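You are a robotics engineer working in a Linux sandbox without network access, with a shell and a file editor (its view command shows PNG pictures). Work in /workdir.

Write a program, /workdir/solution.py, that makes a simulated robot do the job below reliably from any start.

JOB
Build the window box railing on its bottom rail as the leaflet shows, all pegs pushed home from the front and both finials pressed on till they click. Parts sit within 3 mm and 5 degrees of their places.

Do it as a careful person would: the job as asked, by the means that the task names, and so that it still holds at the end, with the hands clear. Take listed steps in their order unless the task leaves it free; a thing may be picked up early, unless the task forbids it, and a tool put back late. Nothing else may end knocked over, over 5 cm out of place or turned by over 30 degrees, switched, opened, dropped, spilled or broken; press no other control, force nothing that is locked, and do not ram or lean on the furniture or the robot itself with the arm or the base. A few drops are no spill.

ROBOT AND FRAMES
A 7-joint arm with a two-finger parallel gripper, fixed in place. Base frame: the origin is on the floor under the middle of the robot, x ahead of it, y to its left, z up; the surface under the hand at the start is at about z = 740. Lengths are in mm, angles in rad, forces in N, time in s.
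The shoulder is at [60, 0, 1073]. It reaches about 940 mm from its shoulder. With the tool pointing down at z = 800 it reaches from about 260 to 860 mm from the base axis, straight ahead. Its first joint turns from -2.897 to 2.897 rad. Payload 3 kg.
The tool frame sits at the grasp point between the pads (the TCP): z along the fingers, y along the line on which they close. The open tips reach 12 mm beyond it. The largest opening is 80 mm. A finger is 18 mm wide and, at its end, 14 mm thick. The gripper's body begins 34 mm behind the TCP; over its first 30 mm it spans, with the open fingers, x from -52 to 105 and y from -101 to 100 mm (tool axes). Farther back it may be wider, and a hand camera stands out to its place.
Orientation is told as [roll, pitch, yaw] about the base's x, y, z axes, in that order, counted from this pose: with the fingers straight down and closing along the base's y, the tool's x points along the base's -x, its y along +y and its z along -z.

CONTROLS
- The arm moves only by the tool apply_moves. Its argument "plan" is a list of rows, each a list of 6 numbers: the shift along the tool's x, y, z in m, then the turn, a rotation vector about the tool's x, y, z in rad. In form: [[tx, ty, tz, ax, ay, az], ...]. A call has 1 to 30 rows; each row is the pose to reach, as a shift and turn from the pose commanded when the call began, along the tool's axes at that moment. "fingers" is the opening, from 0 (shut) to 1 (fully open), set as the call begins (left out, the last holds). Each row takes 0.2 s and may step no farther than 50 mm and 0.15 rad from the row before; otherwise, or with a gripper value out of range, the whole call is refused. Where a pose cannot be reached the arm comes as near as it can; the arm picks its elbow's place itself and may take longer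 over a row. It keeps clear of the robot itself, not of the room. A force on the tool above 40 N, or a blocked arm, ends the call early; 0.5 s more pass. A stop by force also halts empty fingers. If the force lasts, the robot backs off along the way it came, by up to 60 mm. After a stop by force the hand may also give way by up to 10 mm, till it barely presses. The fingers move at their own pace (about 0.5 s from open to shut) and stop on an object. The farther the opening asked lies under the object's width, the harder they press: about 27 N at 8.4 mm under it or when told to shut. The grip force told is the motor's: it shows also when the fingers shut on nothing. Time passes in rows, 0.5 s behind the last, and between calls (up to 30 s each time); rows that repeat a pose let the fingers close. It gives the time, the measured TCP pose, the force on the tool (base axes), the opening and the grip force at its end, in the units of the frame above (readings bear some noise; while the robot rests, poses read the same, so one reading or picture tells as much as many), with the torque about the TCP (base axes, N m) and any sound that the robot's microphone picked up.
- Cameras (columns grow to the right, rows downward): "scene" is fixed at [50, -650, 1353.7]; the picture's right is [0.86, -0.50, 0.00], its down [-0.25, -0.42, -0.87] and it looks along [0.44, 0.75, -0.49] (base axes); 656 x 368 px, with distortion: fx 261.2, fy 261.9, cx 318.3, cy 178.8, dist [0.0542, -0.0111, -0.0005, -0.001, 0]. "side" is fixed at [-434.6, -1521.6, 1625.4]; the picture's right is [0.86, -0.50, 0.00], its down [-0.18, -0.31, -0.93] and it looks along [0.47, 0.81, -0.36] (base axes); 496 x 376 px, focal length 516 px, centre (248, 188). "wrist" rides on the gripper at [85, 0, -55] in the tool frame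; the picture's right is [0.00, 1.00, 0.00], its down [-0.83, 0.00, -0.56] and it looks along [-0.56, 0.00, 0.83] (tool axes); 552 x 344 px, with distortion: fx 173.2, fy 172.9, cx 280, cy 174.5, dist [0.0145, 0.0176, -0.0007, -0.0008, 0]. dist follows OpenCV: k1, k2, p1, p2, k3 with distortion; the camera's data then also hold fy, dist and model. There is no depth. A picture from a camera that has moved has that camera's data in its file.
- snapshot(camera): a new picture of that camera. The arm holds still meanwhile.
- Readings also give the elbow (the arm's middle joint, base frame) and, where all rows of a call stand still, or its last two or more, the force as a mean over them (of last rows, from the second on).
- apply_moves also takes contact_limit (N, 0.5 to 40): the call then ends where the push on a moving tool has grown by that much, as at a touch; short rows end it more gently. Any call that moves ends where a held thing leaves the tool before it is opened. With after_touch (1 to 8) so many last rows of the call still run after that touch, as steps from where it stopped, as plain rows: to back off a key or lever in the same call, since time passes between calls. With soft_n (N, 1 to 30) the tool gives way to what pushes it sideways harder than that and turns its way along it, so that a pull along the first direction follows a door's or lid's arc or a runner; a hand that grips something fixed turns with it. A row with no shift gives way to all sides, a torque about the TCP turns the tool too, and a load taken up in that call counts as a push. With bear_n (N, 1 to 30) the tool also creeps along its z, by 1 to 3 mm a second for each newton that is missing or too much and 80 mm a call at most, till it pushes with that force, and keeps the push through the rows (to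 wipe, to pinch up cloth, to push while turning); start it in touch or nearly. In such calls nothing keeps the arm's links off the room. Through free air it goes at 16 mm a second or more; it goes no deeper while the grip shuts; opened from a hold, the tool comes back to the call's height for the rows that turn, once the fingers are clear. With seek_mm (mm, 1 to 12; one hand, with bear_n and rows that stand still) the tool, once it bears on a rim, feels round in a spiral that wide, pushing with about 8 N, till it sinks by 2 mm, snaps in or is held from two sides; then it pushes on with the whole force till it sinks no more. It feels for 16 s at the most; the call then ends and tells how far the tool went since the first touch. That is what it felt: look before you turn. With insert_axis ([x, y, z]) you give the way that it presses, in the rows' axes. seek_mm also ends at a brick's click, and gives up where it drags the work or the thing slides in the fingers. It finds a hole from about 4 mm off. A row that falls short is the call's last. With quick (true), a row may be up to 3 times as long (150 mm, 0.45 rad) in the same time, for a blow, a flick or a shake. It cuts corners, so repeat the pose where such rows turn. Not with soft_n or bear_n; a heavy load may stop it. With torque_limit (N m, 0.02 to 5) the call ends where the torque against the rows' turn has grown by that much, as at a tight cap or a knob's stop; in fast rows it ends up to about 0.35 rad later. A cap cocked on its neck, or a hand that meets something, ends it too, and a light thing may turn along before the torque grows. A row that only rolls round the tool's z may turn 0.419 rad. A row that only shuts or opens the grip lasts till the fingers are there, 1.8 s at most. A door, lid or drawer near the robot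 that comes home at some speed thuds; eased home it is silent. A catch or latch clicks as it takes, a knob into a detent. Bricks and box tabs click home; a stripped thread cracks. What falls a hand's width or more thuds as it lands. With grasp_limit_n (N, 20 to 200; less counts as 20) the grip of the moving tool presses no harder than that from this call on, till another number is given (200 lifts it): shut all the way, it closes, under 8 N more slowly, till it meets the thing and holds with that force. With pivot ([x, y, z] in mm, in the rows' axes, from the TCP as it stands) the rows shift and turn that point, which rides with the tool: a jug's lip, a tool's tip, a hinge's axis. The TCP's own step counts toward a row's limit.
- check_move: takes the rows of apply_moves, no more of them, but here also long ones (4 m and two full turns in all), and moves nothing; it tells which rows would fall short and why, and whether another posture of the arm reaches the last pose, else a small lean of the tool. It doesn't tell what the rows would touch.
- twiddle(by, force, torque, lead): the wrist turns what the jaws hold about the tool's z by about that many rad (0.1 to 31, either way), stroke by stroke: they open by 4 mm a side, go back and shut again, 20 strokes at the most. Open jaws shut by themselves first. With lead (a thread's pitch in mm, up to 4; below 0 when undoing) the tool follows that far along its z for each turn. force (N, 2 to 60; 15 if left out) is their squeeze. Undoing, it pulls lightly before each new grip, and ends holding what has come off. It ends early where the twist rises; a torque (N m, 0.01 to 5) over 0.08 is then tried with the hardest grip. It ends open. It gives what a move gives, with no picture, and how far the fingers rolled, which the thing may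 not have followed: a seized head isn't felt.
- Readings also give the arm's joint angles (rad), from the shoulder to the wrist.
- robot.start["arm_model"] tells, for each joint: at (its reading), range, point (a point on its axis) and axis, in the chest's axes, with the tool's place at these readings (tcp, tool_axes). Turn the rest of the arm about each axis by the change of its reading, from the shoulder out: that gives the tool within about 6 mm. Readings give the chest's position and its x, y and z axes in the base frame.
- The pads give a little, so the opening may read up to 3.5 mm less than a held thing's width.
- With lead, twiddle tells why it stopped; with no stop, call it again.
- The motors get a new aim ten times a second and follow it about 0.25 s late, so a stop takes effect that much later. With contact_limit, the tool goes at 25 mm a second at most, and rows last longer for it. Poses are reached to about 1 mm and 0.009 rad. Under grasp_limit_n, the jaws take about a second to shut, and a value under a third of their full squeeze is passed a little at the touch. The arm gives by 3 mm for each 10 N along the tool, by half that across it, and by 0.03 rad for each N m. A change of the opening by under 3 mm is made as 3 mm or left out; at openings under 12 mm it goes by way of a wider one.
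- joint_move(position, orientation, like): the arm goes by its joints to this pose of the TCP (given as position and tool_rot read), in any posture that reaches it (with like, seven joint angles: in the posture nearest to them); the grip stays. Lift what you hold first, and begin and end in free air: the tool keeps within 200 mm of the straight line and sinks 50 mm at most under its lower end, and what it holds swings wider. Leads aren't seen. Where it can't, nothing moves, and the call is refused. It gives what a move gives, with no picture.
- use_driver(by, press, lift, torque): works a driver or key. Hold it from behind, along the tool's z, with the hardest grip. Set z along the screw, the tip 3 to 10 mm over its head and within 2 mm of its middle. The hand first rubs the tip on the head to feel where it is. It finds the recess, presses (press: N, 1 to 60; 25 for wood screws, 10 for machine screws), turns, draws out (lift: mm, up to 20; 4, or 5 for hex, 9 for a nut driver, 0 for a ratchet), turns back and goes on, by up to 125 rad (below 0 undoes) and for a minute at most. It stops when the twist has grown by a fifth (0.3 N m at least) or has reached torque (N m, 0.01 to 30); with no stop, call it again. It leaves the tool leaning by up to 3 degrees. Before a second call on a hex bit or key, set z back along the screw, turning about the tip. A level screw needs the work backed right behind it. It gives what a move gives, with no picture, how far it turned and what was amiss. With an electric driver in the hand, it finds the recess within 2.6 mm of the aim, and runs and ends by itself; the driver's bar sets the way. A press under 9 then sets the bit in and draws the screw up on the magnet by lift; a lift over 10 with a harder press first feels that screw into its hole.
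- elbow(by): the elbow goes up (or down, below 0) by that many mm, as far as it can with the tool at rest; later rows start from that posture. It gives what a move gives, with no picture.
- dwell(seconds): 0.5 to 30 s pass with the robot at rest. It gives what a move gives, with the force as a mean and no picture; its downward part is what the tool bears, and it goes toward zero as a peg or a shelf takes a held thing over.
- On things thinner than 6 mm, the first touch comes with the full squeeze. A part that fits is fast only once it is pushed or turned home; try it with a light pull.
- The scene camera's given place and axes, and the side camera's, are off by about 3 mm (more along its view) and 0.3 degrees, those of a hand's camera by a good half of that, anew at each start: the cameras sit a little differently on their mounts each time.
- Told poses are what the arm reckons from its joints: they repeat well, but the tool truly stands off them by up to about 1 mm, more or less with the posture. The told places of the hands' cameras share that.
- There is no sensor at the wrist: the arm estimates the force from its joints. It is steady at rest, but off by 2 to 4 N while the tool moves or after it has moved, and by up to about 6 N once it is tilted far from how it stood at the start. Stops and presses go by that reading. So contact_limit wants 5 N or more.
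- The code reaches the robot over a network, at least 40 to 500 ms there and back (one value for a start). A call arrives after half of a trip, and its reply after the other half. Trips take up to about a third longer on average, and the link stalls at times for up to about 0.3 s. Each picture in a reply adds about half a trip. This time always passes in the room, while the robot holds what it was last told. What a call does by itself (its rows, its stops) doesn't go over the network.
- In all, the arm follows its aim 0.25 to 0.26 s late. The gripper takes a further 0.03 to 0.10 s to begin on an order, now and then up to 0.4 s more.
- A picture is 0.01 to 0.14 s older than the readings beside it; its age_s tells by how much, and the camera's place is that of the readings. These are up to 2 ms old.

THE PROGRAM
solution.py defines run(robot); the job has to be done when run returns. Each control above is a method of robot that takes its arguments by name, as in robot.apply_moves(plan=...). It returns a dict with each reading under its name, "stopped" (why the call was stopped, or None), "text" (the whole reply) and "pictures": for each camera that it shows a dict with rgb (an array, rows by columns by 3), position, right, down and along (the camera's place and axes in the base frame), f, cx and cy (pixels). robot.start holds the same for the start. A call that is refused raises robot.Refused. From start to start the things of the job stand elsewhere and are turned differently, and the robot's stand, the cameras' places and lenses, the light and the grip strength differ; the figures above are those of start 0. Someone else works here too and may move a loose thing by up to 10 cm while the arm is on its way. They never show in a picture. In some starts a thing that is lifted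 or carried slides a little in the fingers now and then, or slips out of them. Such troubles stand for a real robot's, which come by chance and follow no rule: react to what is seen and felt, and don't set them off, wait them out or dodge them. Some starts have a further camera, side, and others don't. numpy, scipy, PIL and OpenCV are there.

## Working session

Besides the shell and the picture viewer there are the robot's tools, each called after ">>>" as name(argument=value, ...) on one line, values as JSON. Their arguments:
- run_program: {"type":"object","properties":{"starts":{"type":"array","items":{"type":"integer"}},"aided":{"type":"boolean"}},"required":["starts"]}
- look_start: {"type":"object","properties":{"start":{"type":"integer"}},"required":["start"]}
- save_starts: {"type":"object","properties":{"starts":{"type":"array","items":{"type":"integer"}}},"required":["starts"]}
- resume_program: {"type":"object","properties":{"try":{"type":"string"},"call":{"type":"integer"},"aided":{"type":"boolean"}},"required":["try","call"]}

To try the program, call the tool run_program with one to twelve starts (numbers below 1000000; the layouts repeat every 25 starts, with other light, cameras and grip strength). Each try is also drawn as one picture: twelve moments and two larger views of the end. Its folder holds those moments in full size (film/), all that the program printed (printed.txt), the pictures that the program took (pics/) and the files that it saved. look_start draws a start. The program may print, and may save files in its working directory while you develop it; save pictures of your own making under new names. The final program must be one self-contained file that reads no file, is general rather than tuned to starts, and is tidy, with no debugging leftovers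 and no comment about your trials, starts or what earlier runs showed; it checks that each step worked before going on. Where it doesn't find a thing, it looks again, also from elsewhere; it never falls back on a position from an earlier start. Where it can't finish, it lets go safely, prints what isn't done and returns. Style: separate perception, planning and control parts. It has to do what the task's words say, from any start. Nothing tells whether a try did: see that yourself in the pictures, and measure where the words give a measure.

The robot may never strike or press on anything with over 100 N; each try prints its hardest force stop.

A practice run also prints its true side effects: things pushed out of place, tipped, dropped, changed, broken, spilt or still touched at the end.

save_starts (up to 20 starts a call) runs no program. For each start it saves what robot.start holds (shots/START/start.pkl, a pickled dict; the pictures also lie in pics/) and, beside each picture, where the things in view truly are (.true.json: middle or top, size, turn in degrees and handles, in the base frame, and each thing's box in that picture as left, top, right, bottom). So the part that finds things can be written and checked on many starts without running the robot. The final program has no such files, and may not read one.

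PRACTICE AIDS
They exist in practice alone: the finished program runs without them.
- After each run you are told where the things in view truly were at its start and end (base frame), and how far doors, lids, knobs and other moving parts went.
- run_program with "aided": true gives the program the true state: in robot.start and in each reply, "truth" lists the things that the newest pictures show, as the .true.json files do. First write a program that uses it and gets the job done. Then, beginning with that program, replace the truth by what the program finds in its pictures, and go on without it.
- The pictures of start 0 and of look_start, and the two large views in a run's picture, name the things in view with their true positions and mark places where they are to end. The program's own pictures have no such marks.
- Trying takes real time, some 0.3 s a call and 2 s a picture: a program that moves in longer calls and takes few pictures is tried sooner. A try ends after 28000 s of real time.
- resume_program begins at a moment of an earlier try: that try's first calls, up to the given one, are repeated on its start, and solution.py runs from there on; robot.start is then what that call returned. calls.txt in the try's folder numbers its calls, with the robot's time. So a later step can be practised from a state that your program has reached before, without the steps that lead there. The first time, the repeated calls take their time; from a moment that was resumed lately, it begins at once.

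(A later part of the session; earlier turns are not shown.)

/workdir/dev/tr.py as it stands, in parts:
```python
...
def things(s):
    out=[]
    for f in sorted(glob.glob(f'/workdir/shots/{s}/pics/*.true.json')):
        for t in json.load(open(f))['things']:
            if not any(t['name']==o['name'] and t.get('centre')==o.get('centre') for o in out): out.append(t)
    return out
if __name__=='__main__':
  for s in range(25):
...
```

```bash
cd /workdir; cat > dev/mont.py <<'E'
import cv2,numpy as np,sys
def mont(ims,cols,out,labels=None):
    h=max(i.shape[0] for i in ims); w=max(i.shape[1] for i in ims)
    rows=(len(ims)+cols-1)//cols
    M=np.zeros((rows*h,cols*w,3),np.uint8)
    for k,i in enumerate(ims):
        r,c=divmod(k,cols); M[r*h:r*h+i.shape[0],c*w:c*w+i.shape[1]]=i
        if labels: cv2.putText(M,str(labels[k]),(c*w+4,r*h+16),0,0.55,(0,255,255),2)
    cv2.imwrite(out,M)
if __name__=='__main__':
    out=sys.argv[1]; cols=int(sys.argv[2]); s=float(sys.argv[3]); fs=sys.argv[4:]
    mont([cv2.resize(cv2.imread(f),None,fx=s,fy=s,interpolation=cv2.INTER_CUBIC if s>1 else cv2.INTER_AREA) for f in fs],cols,out,[f.split('/')[-1][:9] for f in fs])
E
python3 - <<'E'
import sys; sys.path.insert(0,'dev')
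from mont import *; from tr import things
import pickle
ims=[]
for s in range(25):
    d=pickle.load(open(f'shots/{s}/start.pkl','rb'))
    p=d['pictures']['scene']
    T=[t for t in things(s) if t['name'] in('peg','railing post','finial')]
    c=np.mean([t['centre'] for t in T],0)-p['position']
    z=c@p['along']; u=p['cx']+p['f']*(c@p['right'])/z; v=p['cy']+p['f']*(c@p['down'])/z
    k=600/(p['f']*620/z)
    M=np.array([[k,0,300-k*u],[0,k,220-k*v]])
    ims.append(cv2.warpAffine(p['rgb'][:,:,::-1].copy(),M,(600,400),flags=cv2.INTER_CUBIC))
    w=d['pictures']['wrist']
    print(s,p['position'],p['f'],p['rgb'].shape,w['f'],w['rgb'].shape,np.round(w['position']-d['position'],1),w['along'],w['dist'])
mont(ims[:9],3,'v/a.png',range(9));mont(ims[9:18],3,'v/b.png',range(9,18));mont(ims[18:],3,'v/c.png',range(18,25))
E
```

```text
0 [  50.  -650.  1353.7] 261.2 (368, 656, 3) 173.2 (344, 552, 3) [-84.3  -0.3  54.6] [ 0.5658  0.0015 -0.8245] [ 0.0145  0.0176 -0.0007 -0.0008  0.    ]
1 [ 220.   650.  1513.7] 200.9 (368, 656, 3) 173.2 (344, 552, 3) [-85.   -0.8  54.8] [ 5.620e-01  1.000e-04 -8.271e-01] [ 0.0145  0.0176 -0.0007 -0.0008  0.    ]
2 [ 400.   500.  1513.8] 206.0 (368, 656, 3) 173.2 (344, 552, 3) [-84.5  -0.4  54.9] [ 5.614e-01  1.000e-04 -8.275e-01] [ 0.0145  0.0176 -0.0007 -0.0008  0.    ]
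3 [ 400.   650.  1513.8] 270.2 (368, 656, 3) 173.2 (344, 552, 3) [-85.1   0.4  55.2] [ 5.619e-01 -5.000e-04 -8.272e-01] [ 0.0145  0.0176 -0.0007 -0.0008  0.    ]
4 [ 220.  -500.  1353.8] 198.3 (368, 656, 3) 173.2 (344, 552, 3) [-84.4  -0.5  55.1] [ 0.5616 -0.0011 -0.8275] [ 0.0145  0.0176 -0.0007 -0.0008  0.    ]
5 [ 220.   650.  1513.7] 207.4 (368, 656, 3) 173.2 (344, 552, 3) [-84.3  -0.3  54.9] [ 0.5627  0.0011 -0.8266] [ 0.0145  0.0176 -0.0007 -0.0008  0.    ]
6 [ 400.   500.  1353.7] 230.5 (368, 656, 3) 173.2 (344, 552, 3) [-84.3   0.3  54.7] [ 0.5629 -0.002  -0.8265] [ 0.0145  0.0176 -0.0007 -0.0008  0.    ]
7 [ 220.   650.  1353.8] 230.7 (368, 656, 3) 173.2 (344, 552, 3) [-85.4  -0.8  55.1] [ 0.5628  0.0012 -0.8265] [ 0.0145  0.0176 -0.0007 -0.0008  0.    ]
8 [  50.  -500.  1513.8] 259.2 (368, 656, 3) 173.2 (344, 552, 3) [-85.4  -0.1  54.8] [ 5.608e-01 -6.000e-04 -8.280e-01] [ 0.0145  0.0176 -0.0007 -0.0008  0.    ]
9 [  50.   500.  1513.8] 253.0 (368, 656, 3) 173.2 (344, 552, 3) [-84.7   0.3  54.6] [ 0.5637  0.0017 -0.8259] [ 0.0145  0.0176 -0.0007 -0.0008  0.    ]
10 [  50.  -650.  1353.8] 246.3 (368, 656, 3) 173.2 (344, 552, 3) [-84.2   0.3  55. ] [ 5.617e-01  5.000e-04 -8.274e-01] [ 0.0145  0.0176 -0.0007 -0.0008  0.    ]
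11 [ 400.   650.  1353.7] 256.3 (368, 656, 3) 173.2 (344, 552, 3) [-84.6   0.4  55. ] [ 0.5622  0.0023 -0.827 ] [ 0.0145  0.0176 -0.0007 -0.0008  0.    ]
12 [  50.  -500.  1513.8] 211.4 (368, 656, 3) 173.2 (344, 552, 3) [-85.5   0.8  54.7] [ 5.612e-01 -4.000e-04 -8.277e-01] [ 0.0145  0.0176 -0.0007 -0.0008  0.    ]
13 [ 400.  -500.  1513.8] 274.5 (368, 656, 3) 173.2 (344, 552, 3) [-85.5   0.4  54.9] [ 0.5623 -0.0019 -0.8269] [ 0.0145  0.0176 -0.0007 -0.0008  0.    ]
14 [  50.  -500.  1353.8] 245.4 (368, 656, 3) 173.2 (344, 552, 3) [-84.5  -0.1  54.9] [ 0.5628 -0.0012 -0.8266] [ 0.0145  0.0176 -0.0007 -0.0008  0.    ]
15 [ 220.  -500.  1353.8] 246.6 (368, 656, 3) 173.2 (344, 552, 3) [-85.7  -0.2  54.8] [ 0.5623 -0.0009 -0.8269] [ 0.0145  0.0176 -0.0007 -0.0008  0.    ]
16 [  50.2  500.5 1512.7] 234.7 (368, 656, 3) 173.2 (344, 552, 3) [-84.3   0.3  54.9] [ 0.5615  0.0016 -0.8275] [ 0.0145  0.0176 -0.0007 -0.0008  0.    ]
17 [ 400.  -500.  1513.7] 232.1 (368, 656, 3) 173.2 (344, 552, 3) [-84.6  -0.3  54.6] [ 5.607e-01 -6.000e-04 -8.280e-01] [ 0.0145  0.0176 -0.0007 -0.0008  0.    ]
18 [ 220.   650.  1353.7] 198.3 (368, 656, 3) 173.2 (344, 552, 3) [-85.5   0.4  54.6] [ 5.620e-01  3.000e-04 -8.271e-01] [ 0.0145  0.0176 -0.0007 -0.0008  0.    ]
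19 [ 400.  -650.  1513.8] 245.9 (368, 656, 3) 173.2 (344, 552, 3) [-84.6   0.4  54.9] [ 5.612e-01  8.000e-04 -8.277e-01] [ 0.0145  0.0176 -0.0007 -0.0008  0.    ]
20 [ 400.  -650.  1513.8] 228.4 (368, 656, 3) 173.2 (344, 552, 3) [-85.8   0.6  55.2] [ 5.622e-01  3.000e-04 -8.270e-01] [ 0.0145  0.0176 -0.0007 -0.0008  0.    ]
21 [ 400.   500.  1513.7] 222.9 (368, 656, 3) 173.2 (344, 552, 3) [-85.9  -0.4  54.9] [ 0.5633 -0.0014 -0.8262] [ 0.0145  0.0176 -0.0007 -0.0008  0.    ]
22 [  50.  -650.  1353.8] 243.4 (368, 656, 3) 173.2 (344, 552, 3) [-85.4  -0.3  55. ] [ 0.5606 -0.003  -0.8281] [ 0.0145  0.0176 -0.0007 -0.0008  0.    ]
23 [ 400.  -500.  1513.8] 247.7 (368, 656, 3) 173.2 (344, 552, 3) [-85.3  -0.8  54.9] [ 5.621e-01 -1.000e-04 -8.270e-01] [ 0.0145  0.0176 -0.0007 -0.0008  0.    ]
24 [ 400.   650.  1513.8] 246.4 (368, 656, 3) 173.2 (344, 552, 3) [-85.2   0.4  54.8] [ 5.614e-01  3.000e-04 -8.276e-01] [ 0.0145  0.0176 -0.0007 -0.0008  0.    ]
```

View /workdir/v/a.png

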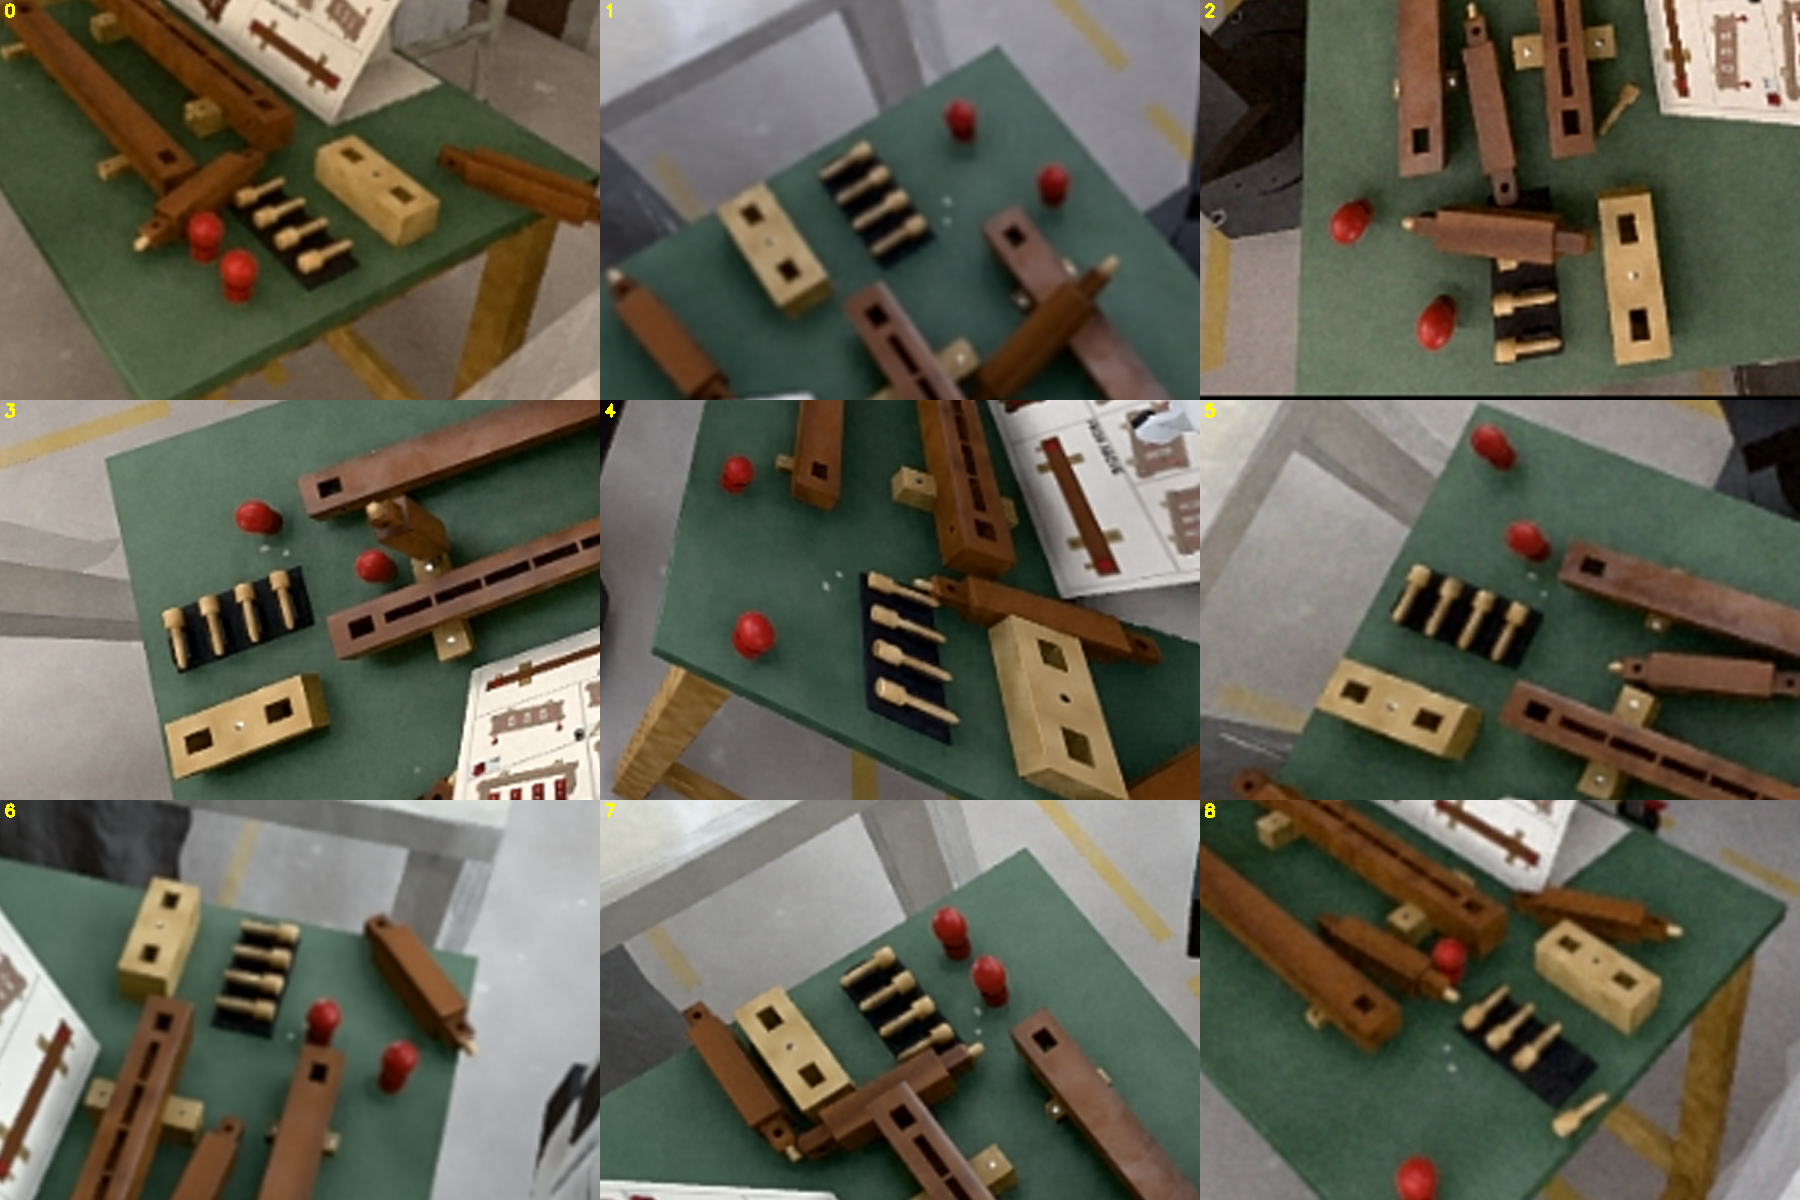

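View /workdir/v/b.png

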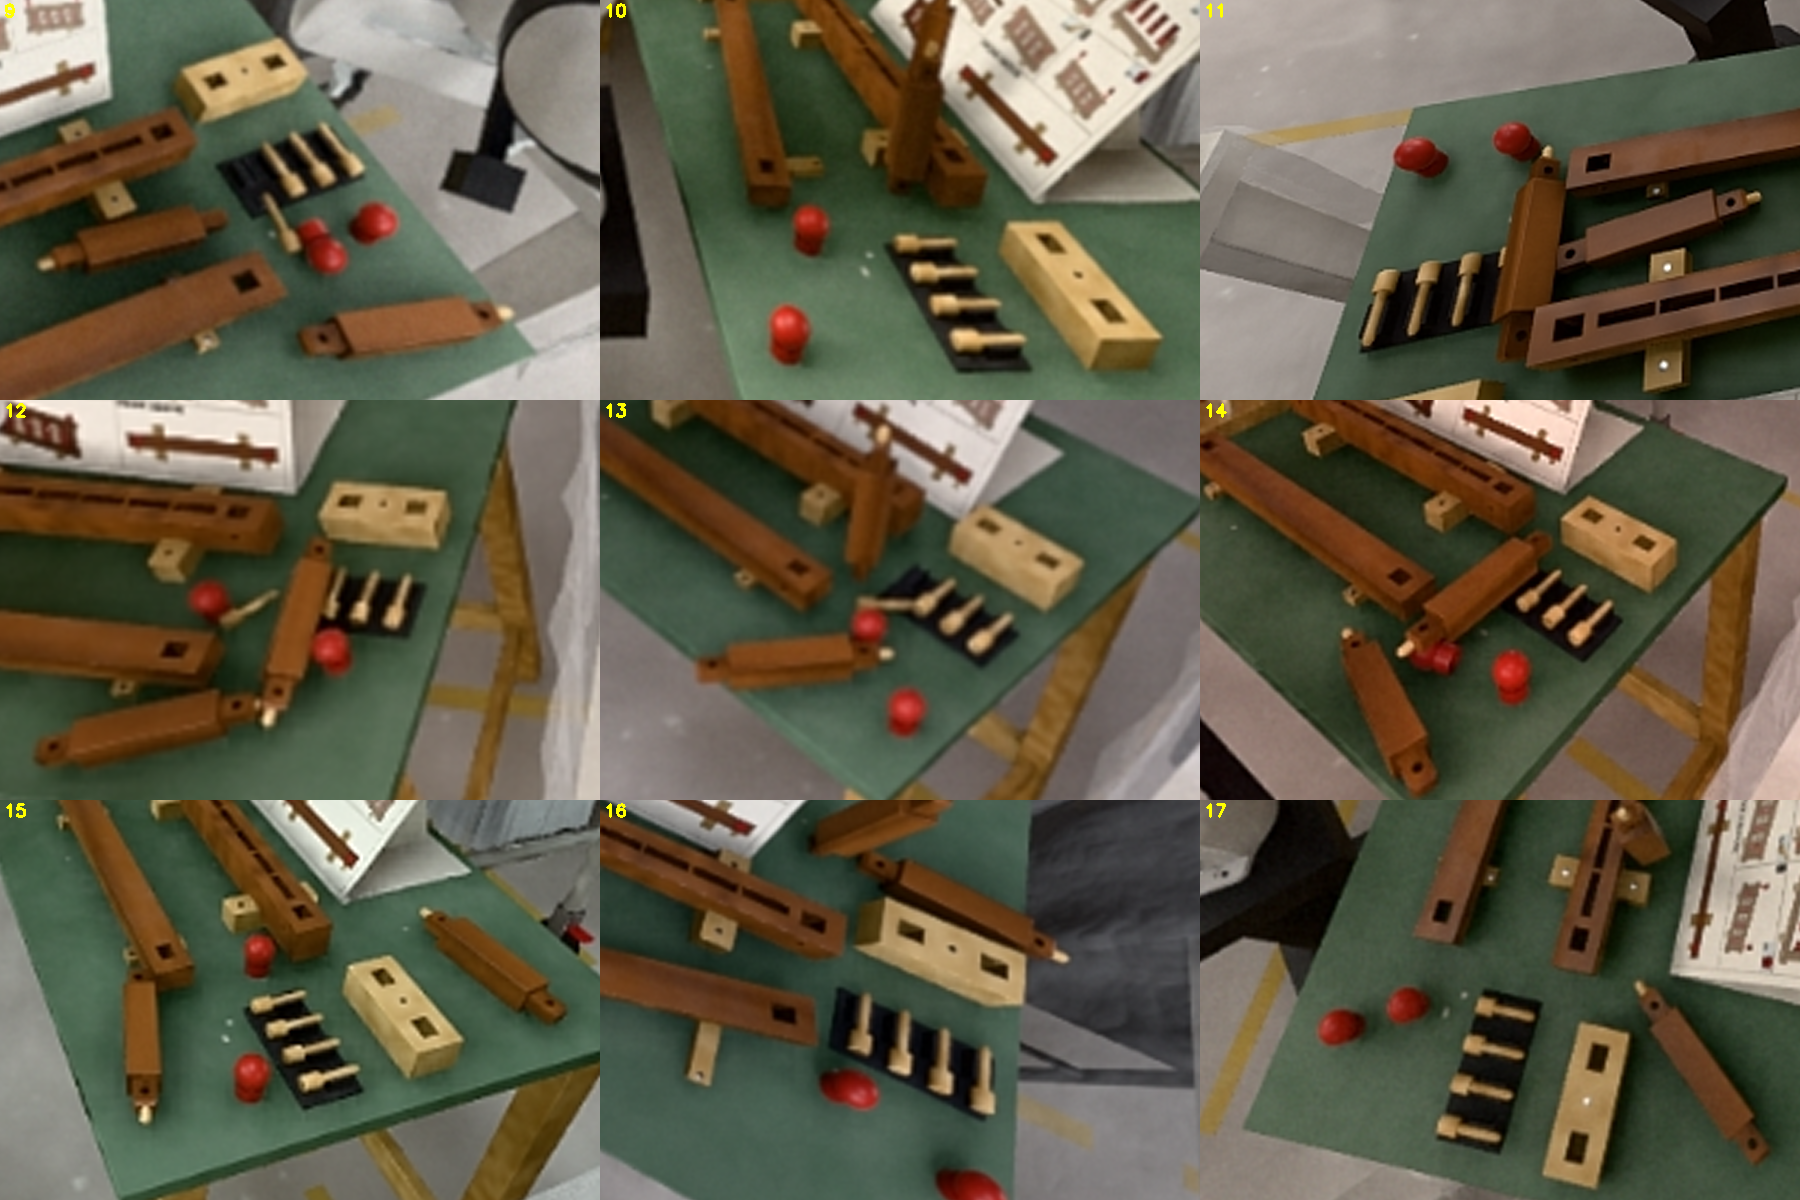

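View /workdir/v/c.png

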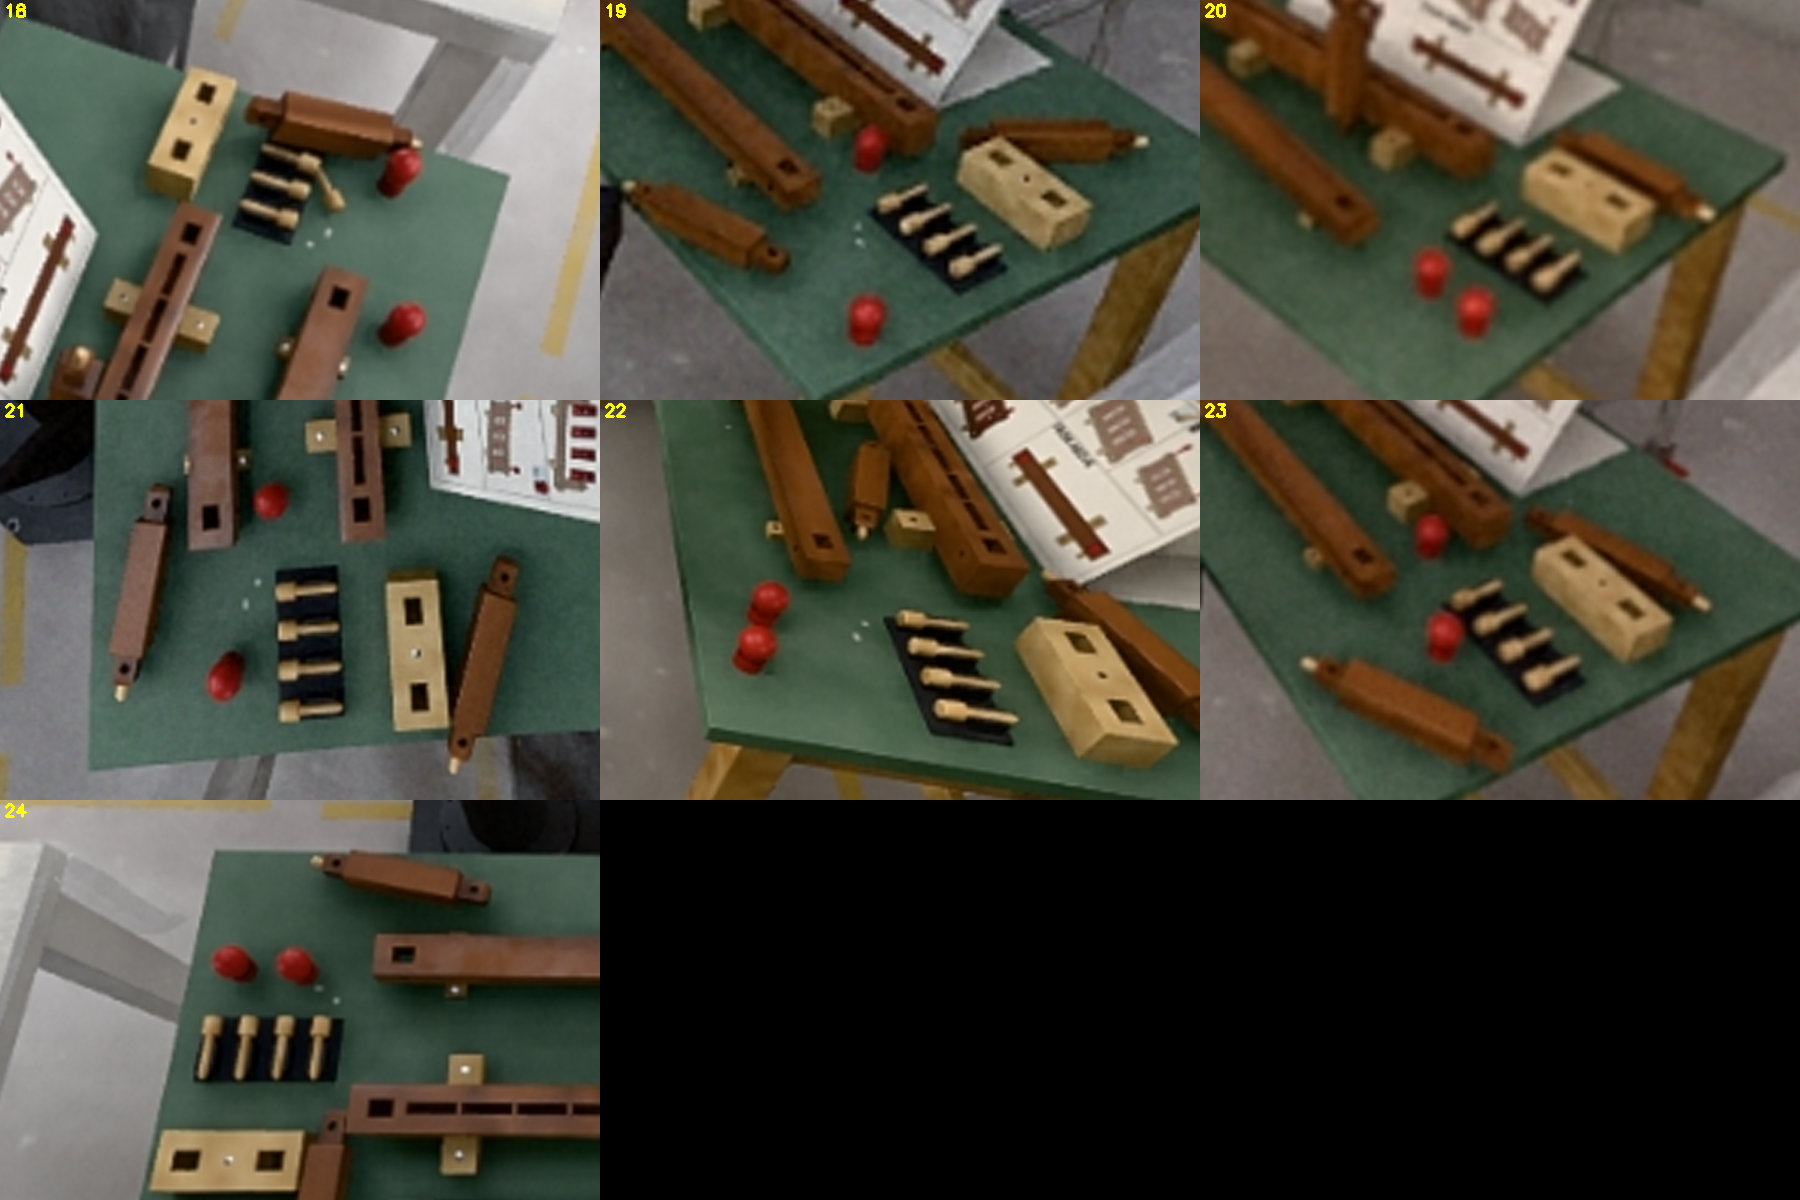

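```bash
cd /workdir; which gcc g++ cc; python3 -c "
import numpy,scipy,cv2,PIL;print(numpy.__version__,scipy.__version__,cv2.__version__)"; pip list 2>/dev/null | head -30
cat > dev/exlib.py <<'E'
import numpy as np, pickle, time, os, sys
from scipy.spatial.transform import Rotation as Rot
R0=np.diag([-1.,1,-1])
def rpy(r,p,y): return Rot.from_euler('xyz',[r,p,y]).as_matrix()@R0
class A:
    def __init__(s,robot):
        s.r=robot; s.last=robot.start; s.p=np.array(s.last['position']); s.R=rpy(*s.last['tool_rot']); s.log=[]
    def go(s,p,R,step=45,ast=0.14,**k):
        p=np.array(p,float); rv=Rot.from_matrix(s.R.T@R).as_rotvec(); d=s.R.T@(p-s.p)
        n=int(max(1,np.ceil(np.linalg.norm(d)/step),np.ceil(np.linalg.norm(rv)/ast)))
        if n>28:
            s.go((p+s.p)/2,s.R@Rot.from_rotvec(rv/2).as_matrix(),step,ast,**k); return s.go(p,R,step,ast,**k)
        rows=[list(np.r_[d/1000,rv]*(i+1)/n) for i in range(n)]
        t=time.time()
        s.last=s.r.apply_moves(plan=rows+[rows[-1]],**k); s.p=p; s.R=R
        print('GO',np.round(p,1),round(time.time()-t,2),list(s.last.get('pictures',{})),s.last['text'].replace('\n',' | '))
        return s.last
    def snap(s,c='wrist',tag=''):
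        t=time.time(); r=s.r.snapshot(camera=c); r=dict(r); r['tag']=tag; r['last']={k:v for k,v in s.last.items() if k!='pictures'}; s.log.append(r); print('SNAP',len(s.log)-1,c,tag,round(time.time()-t,2),list(r)); return r
    def save(s): pickle.dump(s.log,open('log.pkl','wb'))
    def look(s,target,dist,el,az,tag='',snap=True):
        # camera axis: elevation below horizontal el, azimuth az (deg)
        R=rpy(0,-np.radians(55.8-el),np.radians(az))
        ax=R@np.array([-.562,0,.827]); c=np.array(target)-dist*ax
        s.go(c-R@np.array([85,0,-55.]),R)
        if snap: s.snap('wrist',tag)
E
cat dev/exlib.py > solution.py; cat >> solution.py <<'E'
def run(robot):
    print(os.getcwd(),os.cpu_count(),sys.version,[m for m in dir(robot) if not m.startswith('_')])
    print(robot.start.get('truth'))
    a=A(robot)
    a.look([740,185,880],260,30,0,'leaf')
    a.snap('scene'); a.snap('side')
    for y in (80,185,290):
        a.look([760,y,930],190,30,0,'leaf')
    for y in (290,185,80):
        a.look([720,y,850],190,35,0,'leaf')
    a.go([450,0,1000],rpy(0,0,0))
    a.look([560,-10,790],200,56,0)
    a.look([560,-10,790],200,85,0)
    a.look([540,-150,760],220,85,0)
    a.look([520,-150,760],200,50,0)
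    a.look([502,-150,760],200,45,80)
    a.look([332,-175,757],200,80,0)
    a.look([332,-175,757],200,50,-48)
    a.look([332,-175,757],200,50,42)
    a.look([410,-20,760],200,50,0)
    a.look([410,-20,760],200,85,0)
    a.look([480,185,760],330,85,0)
    a.look([500,500,850],300,56,0)
    a.look([500,500,850],300,60,90)
    a.snap('scene'); a.snap('side')
    print(robot.check_move(plan=[[0,0,0.05,0,0,0],[-1.0,0,0,0,0,0]]))
    a.save()
E
```

```text
2.3.5 1.16.1 4.12.0which: no gcc in (/usr/local/sbin:/usr/local/bin:/usr/sbin:/usr/bin:/sbin:/bin)
which: no g++ in (/usr/local/sbin:/usr/local/bin:/usr/sbin:/usr/bin:/sbin:/bin)
which: no cc in (/usr/local/sbin:/usr/local/bin:/usr/sbin:/usr/bin:/sbin:/bin)
```

>>> run_program(starts=[6], aided=true)

```text
start 6: the program ran to its end; ended at 65 s after 46 calls; force stops 0; side effects: none; picture: runs/003_start6/film.png
truly, at the start (base frame, mm): heart board middle [415.0, 485.0, 824.0], turned -90.0 degrees; fir board middle [415.0, 555.0, 824.0], turned -90.0 degrees; heart board middle [475.0, 555.0, 824.0], turned -90.0 degrees; fir board middle [475.0, 485.0, 824.0], turned -90.0 degrees; heart board middle [595.0, 485.0, 824.0], turned -90.0 degrees; fir board middle [535.0, 485.0, 824.0], turned -90.0 degrees; heart board middle [535.0, 555.0, 824.0], turned -90.0 degrees; railing post middle [491.0, 141.0, 757.0], turned 172.0 degrees; peg middle [502.0, -96.0, 760.0], turned -90.0 degrees; peg middle [502.0, -132.0, 760.0], turned -90.0 degrees; railing post middle [332.0, -175.0, 757.0], turned -138.0 degrees; peg middle [502.0, -168.0, 760.0], turned -90.0 degrees; peg middle [502.0, -204.0, 760.0], turned -90.0 degrees; top rail middle [410.0, 185.0, 767.0], turned -90.0 degrees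; finial middle [337.0, -60.0, 764.0], turned -55.0 degrees; finial middle [420.0, -92.0, 764.0], turned -95.0 degrees
truly, at the end (base frame, mm): heart board middle [415.0, 485.0, 824.0], turned -90.0 degrees; fir board middle [415.0, 555.0, 824.0], turned -90.0 degrees; heart board middle [475.0, 555.0, 824.0], turned -90.0 degrees; fir board middle [475.0, 485.0, 824.0], turned -90.0 degrees; heart board middle [595.0, 485.0, 824.0], turned -90.0 degrees; fir board middle [535.0, 485.0, 824.0], turned -90.0 degrees; heart board middle [535.0, 555.0, 824.0], turned -90.0 degrees; railing post middle [491.0, 141.0, 757.0], turned 172.0 degrees; peg middle [502.0, -96.0, 760.0], turned -90.0 degrees; peg middle [502.0, -132.0, 760.0], turned -90.0 degrees; railing post middle [332.0, -175.0, 757.0], turned -138.0 degrees; peg middle [502.0, -168.0, 760.0], turned -90.0 degrees; peg middle [502.0, -204.0, 760.0], turned -90.0 degrees; top rail middle [410.0, 185.0, 767.0], turned -90.0 degrees; finial middle [337.0, -60.0, 764.0], turned -55.0 degrees; finial middle [420.0, -92.0, 764.0], turned -95.0 degrees
 2: the arm is stretched; short by 783.0 mm and 0.0 rad; no clear posture reaches the last pose from here)', 'would fall short': 'row 2 (row 2: the arm is stretched; short by 783.0 mm and 0.0 rad; no clear posture reaches the last pose from here)', 'truth': [{'name': 'heart board', 'centre': [415.0, 485.0, 824.0], 'size': [46.0, 10.0, 156.0], 'yaw': -90.0, 'tilt': 0, 'foot_top_z': [746.0, 902.0]}, {'name': 'fir board', 'centre': [415.0, 555.0, 824.0], 'size': [46.0, 10.0, 156.0], 'yaw': -90.0, 'tilt': 0, 'foot_top_z': [746.0, 902.0]}, {'name': 'heart board', 'centre': [475.0, 555.0, 824.0], 'size': [46.0, 10.0, 156.0], 'yaw': -90.0, 'tilt': 0, 'foot_top_z': [746.0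, 902.0]}, {'name': 'fir board', 'centre': [475.0, 485.0, 824.0], 'size': [46.0, 10.0, 156.0], 'yaw': -90.0, 'tilt': 0, 'foot_top_z': [746.0, 902.0]}, {'name': 'heart board', 'centre': [595.0, 485.0, 824.0], 'size': [46.0, 10.0, 156.0], 'yaw': -90.0, 'tilt': 0, 'foot_top_z': [746.0, 902.0]}, {'name': 'fir board', 'centre': [535.0, 485.0, 824.0], 'size': [46.0, 10.0, 156.0], 'yaw': -90.0, 'tilt': 0, 'foot_top_z': [746.0, 902.0]}, {'name': 'heart board', 'centre': [535.0, 555.0, 824.0], 'size': [46.0, 10.0, 156.0], 'yaw': -90.0, 'tilt': 0, 'foot_top_z': [746.0, 902.0]}, {'name': 'railing post', 'centre': [491.0, 141.0, 757.0], 'size': [34.0, 34.0, 201.0], 'yaw': 172.0, 'tilt': 90, 'foot_top_z': [740.0, 774.0]}, {'name': 'peg', 'centre': [502.0, -96.0, 760.0], 'size': [16.0, 61.0, 16.0], 'yaw': -90.0, 'tilt': 0, 'foot_top_z': [752.0, 768.0]}, {'name': 'peg', 'centre': [502.0, -132.0, 760.0], 'size': [16.0, 61.0, 16.0], 'yaw': -90.0, 'tilt': 0, 'foot_top_z': [752.0, 768.0]}, {'name': 'railing post', 'centre': [332.0, -175.0, 757.0], 'size': [34.0, 34.0, 201.0], 'yaw': -138.0, 'tilt': 90, 'foot_top_z': [740.0, 774.0]}, {'name': 'peg', 'centre': [502.0, -168.0, 760.0], 'size': [16.0, 61.0, 16.0], 'yaw': -90.0, 'tilt': 0, 'foot_top_z': [752.0, 768.0]}, {'name': 'peg', 'centre': [502.0, -204.0, 760.0], 'size': [16.0, 61.0, 16.0], 'yaw': -90.0, 'tilt': 0, 'foot_top_z': [752.0, 768.0]}, {'name': 'top rail', 'centre': [410.0, 185.0, 767.0], 'size': [460.0, 44.0, 30.0], 'yaw': -90.0, 'tilt': 0, 'foot_top_z': [752.0, 782.0]}, {'name': 'finial', 'centre': [337.0, -60.0, 764.0], 'size': [34.0, 34.0, 48.0], 'yaw': -55.0, 'tilt': 0, 'foot_top_z': [740.0, 788.0]}, {'name': 'finial', 'centre': [420.0, -92.0, 764.0], 'size': [34.0, 34.0, 48.0], 'yaw': -95.0, 'tilt': 0, 'foot_top_z': [740.0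, 788.0]}], 'pictures': {}}
```

```bash
cd /workdir; ls runs/003_start6 runs/003_start6/pics runs/003_start6/film | tr '\n' ' '; echo; cut -c1-420 runs/003_start6/printed.txt | head -8; grep -c . runs/003_start6/printed.txt; grep GO runs/003_start6/printed.txt | cut -c1-150; head -5 runs/003_start6/calls.txt | cut -c1-200
```

```text
runs/003_start6: calls.txt film film.png log.pkl pics printed.txt solution.py  runs/003_start6/film: 00_0s.png 01_4s.png 02_9s.png 03_16s.png 04_21s.png 05_28s.png 06_43s.png 07_50s.png 08_55s.png 09_63s.png 10_64s.png 11_65s.png  runs/003_start6/pics: 000_scene.json 000_scene.png 000_side.json 000_side.png 000_wrist.json 000_wrist.png 002_wrist.json 002_wrist.png 003_scene.json 003_scene.png 004_side.json 004_side.png 006_wrist.json 006_wrist.png 009_wrist.json 009_wrist.png 011_wrist.json 011_wrist.png 013_wrist.json 013_wrist.png 016_wrist.json 016_wrist.png 018_wrist.json 018_wrist.png 022_wrist.json 022_wrist.png 024_wrist.json 024_wrist.png 027_wrist.json 027_wrist.png 029_wrist.json 029_wrist.png 032_wrist.json 032_wrist.png 034_wrist.json 034_wrist.png 037_wrist.json 037_wrist.png 039_wrist.json 039_wrist.png 042_wrist.json 042_wrist.png 044_wrist.json 044_wrist.png 047_wrist.json 047_wrist.png 049_wrist.json 049_wrist.png 052_wrist.json 052_wrist.png 053_scene.json 053_scene.png 054_side.json 054_side.png 
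/workdir/runs/003_start6 2 3.13.15 (main, Aug  5 2026, 12:25:43) [GCC 15.3.0] ['Refused', 'start']
[{'name': 'heart board', 'centre': [415.0, 485.0, 824.0], 'size': [46.0, 10.0, 156.0], 'yaw': -90.0, 'tilt': 0, 'foot_top_z': [746.0, 902.0]}, {'name': 'fir board', 'centre': [415.0, 555.0, 824.0], 'size': [46.0, 10.0, 156.0], 'yaw': -90.0, 'tilt': 0, 'foot_top_z': [746.0, 902.0]}, {'name': 'heart board', 'centre': [475.0, 555.0, 824.0], 'size': [46.0, 10.0, 156.0], 'yaw': -90.0, 'tilt': 0, 'foot_top_z': [746.0, 902.
GO [615.3 185.  997.5] 0.84 [] time: 2.7 | position: [616.2, 184.6, 997.6] | tool_rot: [0.004, -0.447, 0.002] | force: [-0.2, -0.3, 0.5] | ft_torque: [0.0, 0.06, 0.01] | gripper_width: 80.0 | gripper_force: 0.1 | joint angles: [0.565, 0.073, -0.253, 2.334, -0.358, 0.328, 0.63] | elbow: [158.1, 38.1, 1381.8] | joints allow a turn about the tool's z of: [1.396, -4.363] | chest position: [0.1, 0.1, 1073.0] | chest axes:
SNAP 0 wrist leaf 0.78 ['stopped', 'text', 'taken', 'truth', 'pictures', 'tag', 'last']
SNAP 1 scene  0.55 ['stopped', 'text', 'taken', 'truth', 'pictures', 'tag', 'last']
SNAP 2 side  0.6 ['stopped', 'text', 'taken', 'truth', 'pictures', 'tag', 'last']
GO [ 695.9   80.  1012.5] 0.64 [] time: 6.3 | position: [696.0, 79.8, 1012.0] | tool_rot: [0.002, -0.447, 0.002] | force: [0.8, -0.3, 2.0] | ft_torque: [0.12, 0.13, 0.06] | gripper_width: 80.0 | gripper_force: 0.0 | joint angles: [0.367, 0.19, -0.241, 2.154, -0.033, 0.36, 0.164] | elbow: [196.0, 30.9, 1367.9] | joints allow a turn about the tool's z of: [2.618, -4.014] | chest position: [0.1, 0.1, 1073.0] | chest axe
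SNAP 3 wrist leaf 0.5 ['stopped', 'text', 'taken', 'truth', 'pictures', 'tag', 'last']
48
GO [615.3 185.  997.5] 0.84 [] time: 2.7 | position: [616.2, 184.6, 997.6] | tool_rot: [0.004, -0.447, 0.002] | force: [-0.2, -0.3, 0.5] | ft_torque: 
GO [ 695.9   80.  1012.5] 0.64 [] time: 6.3 | position: [696.0, 79.8, 1012.0] | tool_rot: [0.002, -0.447, 0.002] | force: [0.8, -0.3, 2.0] | ft_torque
GO [ 695.9  185.  1012.5] 0.63 [] time: 8.7 | position: [695.7, 185.8, 1012.1] | tool_rot: [0.002, -0.449, -0.002] | force: [0.5, -0.8, 1.3] | ft_torq
GO [ 695.9  290.  1012.5] 0.7 [] time: 11.1 | position: [696.2, 290.5, 1012.2] | tool_rot: [0.002, -0.449, 0.0] | force: [-0.2, -1.7, 1.8] | ft_torque
GO [663.4 290.  937.7] 0.62 [] time: 13.2 | position: [663.3, 290.6, 938.0] | tool_rot: [0.002, -0.365, -0.002] | force: [0.7, 0.3, 1.5] | ft_torque: 
GO [663.4 185.  937.7] 0.67 [] time: 15.5 | position: [663.4, 185.4, 937.5] | tool_rot: [0.004, -0.365, -0.002] | force: [0.0, 0.0, 1.9] | ft_torque: 
GO [663.4  80.  937.7] 0.68 [] time: 17.8 | position: [663.4, 80.4, 937.7] | tool_rot: [0.004, -0.365, -0.002] | force: [0.3, 1.2, 1.3] | ft_torque: [
GO [ 450.    0. 1000.] 0.9 [] time: 20.7 | position: [449.7, 0.5, 999.8] | tool_rot: [0.0, -0.002, 0.0] | force: [-0.5, 0.3, 1.5] | ft_torque: [-0.07,
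GO [533.  -10.  900.5] 0.81 [] time: 22.4 | position: [533.5, -10.1, 900.2] | tool_rot: [0.002, 0.003, 0.0] | force: [1.3, -0.6, 1.3] | ft_torque: [0.
GO [589.9 -10.  899.7] 0.74 [] time: 24.9 | position: [590.0, -9.1, 899.2] | tool_rot: [-0.002, 0.51, 0.002] | force: [0.5, 1.6, -0.5] | ft_torque: [-
GO [ 568.2 -150.   889.7] 0.82 [] time: 27.5 | position: [568.0, -149.9, 889.9] | tool_rot: [-0.002, 0.51, 0.002] | force: [0.1, 2.8, 0.8] | ft_torque
GO [ 481.6 -150.   867.1] 0.87 [] time: 30.2 | position: [481.7, -149.7, 866.7] | tool_rot: [0.0, -0.105, 0.001] | force: [0.7, -0.6, 0.6] | ft_torque
GO [ 493.7 -196.9  863.3] 1.18 [] time: 33.9 | position: [493.7, -196.8, 862.9] | tool_rot: [-0.002, -0.187, 1.394] | force: [0.4, 0.1, 0.0] | ft_torq
GO [ 352.3 -175.   868.9] 1.3 [] time: 37.8 | position: [352.0, -174.8, 869.2] | tool_rot: [0.0, 0.417, -0.001] | force: [0.7, 0.5, 0.6] | ft_torque: 
GO [ 306.3 -146.5  864.1] 1.69 [] time: 42.6 | position: [306.5, -146.6, 864.3] | tool_rot: [0.0, -0.103, -0.838] | force: [1.3, 0.9, 0.7] | ft_torque
GO [ 303.5 -200.7  864.1] 1.36 [] time: 46.8 | position: [303.3, -200.4, 864.0] | tool_rot: [0.002, -0.101, 0.733] | force: [0.5, 1.3, 1.4] | ft_torqu
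GO [371.6 -20.  867.1] 0.95 [] time: 49.6 | position: [371.4, -19.0, 866.6] | tool_rot: [0.002, -0.101, 0.0] | force: [0.5, 0.0, 1.2] | ft_torque: [0.
GO [439.9 -20.  869.7] 0.8 [] time: 52.2 | position: [440.7, -19.7, 869.7] | tool_rot: [-0.003, 0.508, 0.0] | force: [-1.2, 1.5, -0.9] | ft_torque: [-
GO [498.6 185.  999.2] 0.9 [] time: 55.1 | position: [498.9, 185.7, 999.6] | tool_rot: [-0.006, 0.506, 0.0] | force: [-0.1, 0.8, 0.2] | ft_torque: [-0
GO [ 417.1  500.  1043.4] 1.09 [] time: 58.7 | position: [417.0, 500.3, 1043.2] | tool_rot: [0.002, 0.002, -0.002] | force: [0.7, 0.5, 1.1] | ft_torqu
GO [ 500.   430.8 1048.7] 1.28 [] time: 62.7 | position: [500.5, 431.0, 1049.1] | tool_rot: [-0.002, 0.073, 1.574] | force: [-0.6, 0.6, 1.4] | ft_torq
1 2.7 s apply_moves
2 3.1 s snapshot
3 3.7 s snapshot
4 4.3 s snapshot
5 6.3 s apply_moves
```

View /workdir/runs/003_start6/film.png

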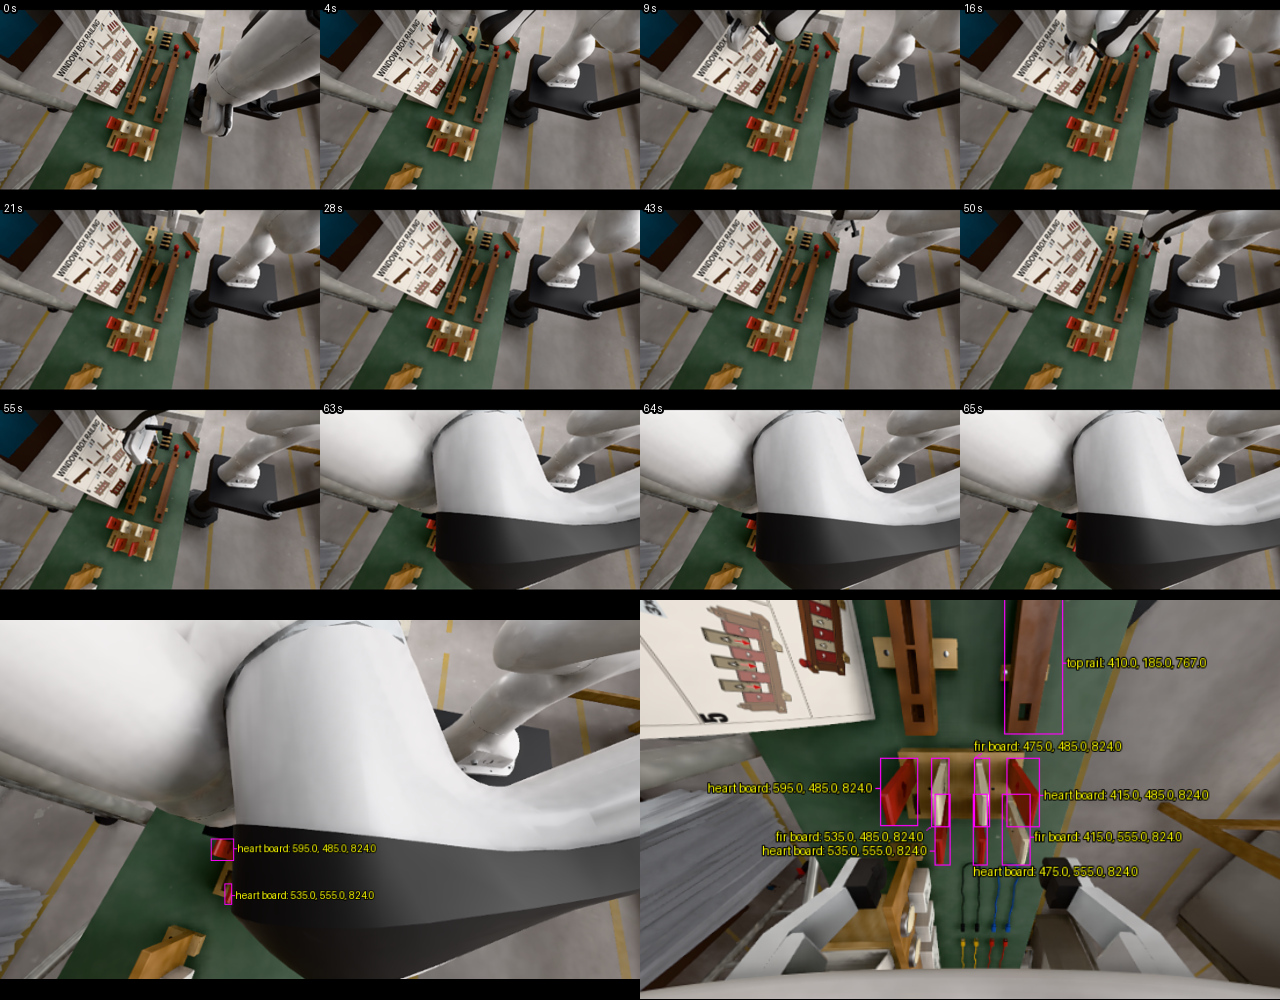

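```bash
cd /workdir; python3 - <<'E'
import sys; sys.path.insert(0,'dev')
from mont import *
P='runs/003_start6/pics/%03d_wrist.png'
f=lambda n,s=1.8:cv2.resize(cv2.imread(P%n)[::-1,::-1],None,fx=s,fy=s,interpolation=cv2.INTER_CUBIC)
mont([f(n) for n in (11,6,13,18)],2,'v/a.png')
mont([f(n) for n in (22,24,29,32)],2,'v/b.png')
mont([f(n) for n in (34,39,42,49)],2,'v/c.png')
E
```

```text
(no output)
```

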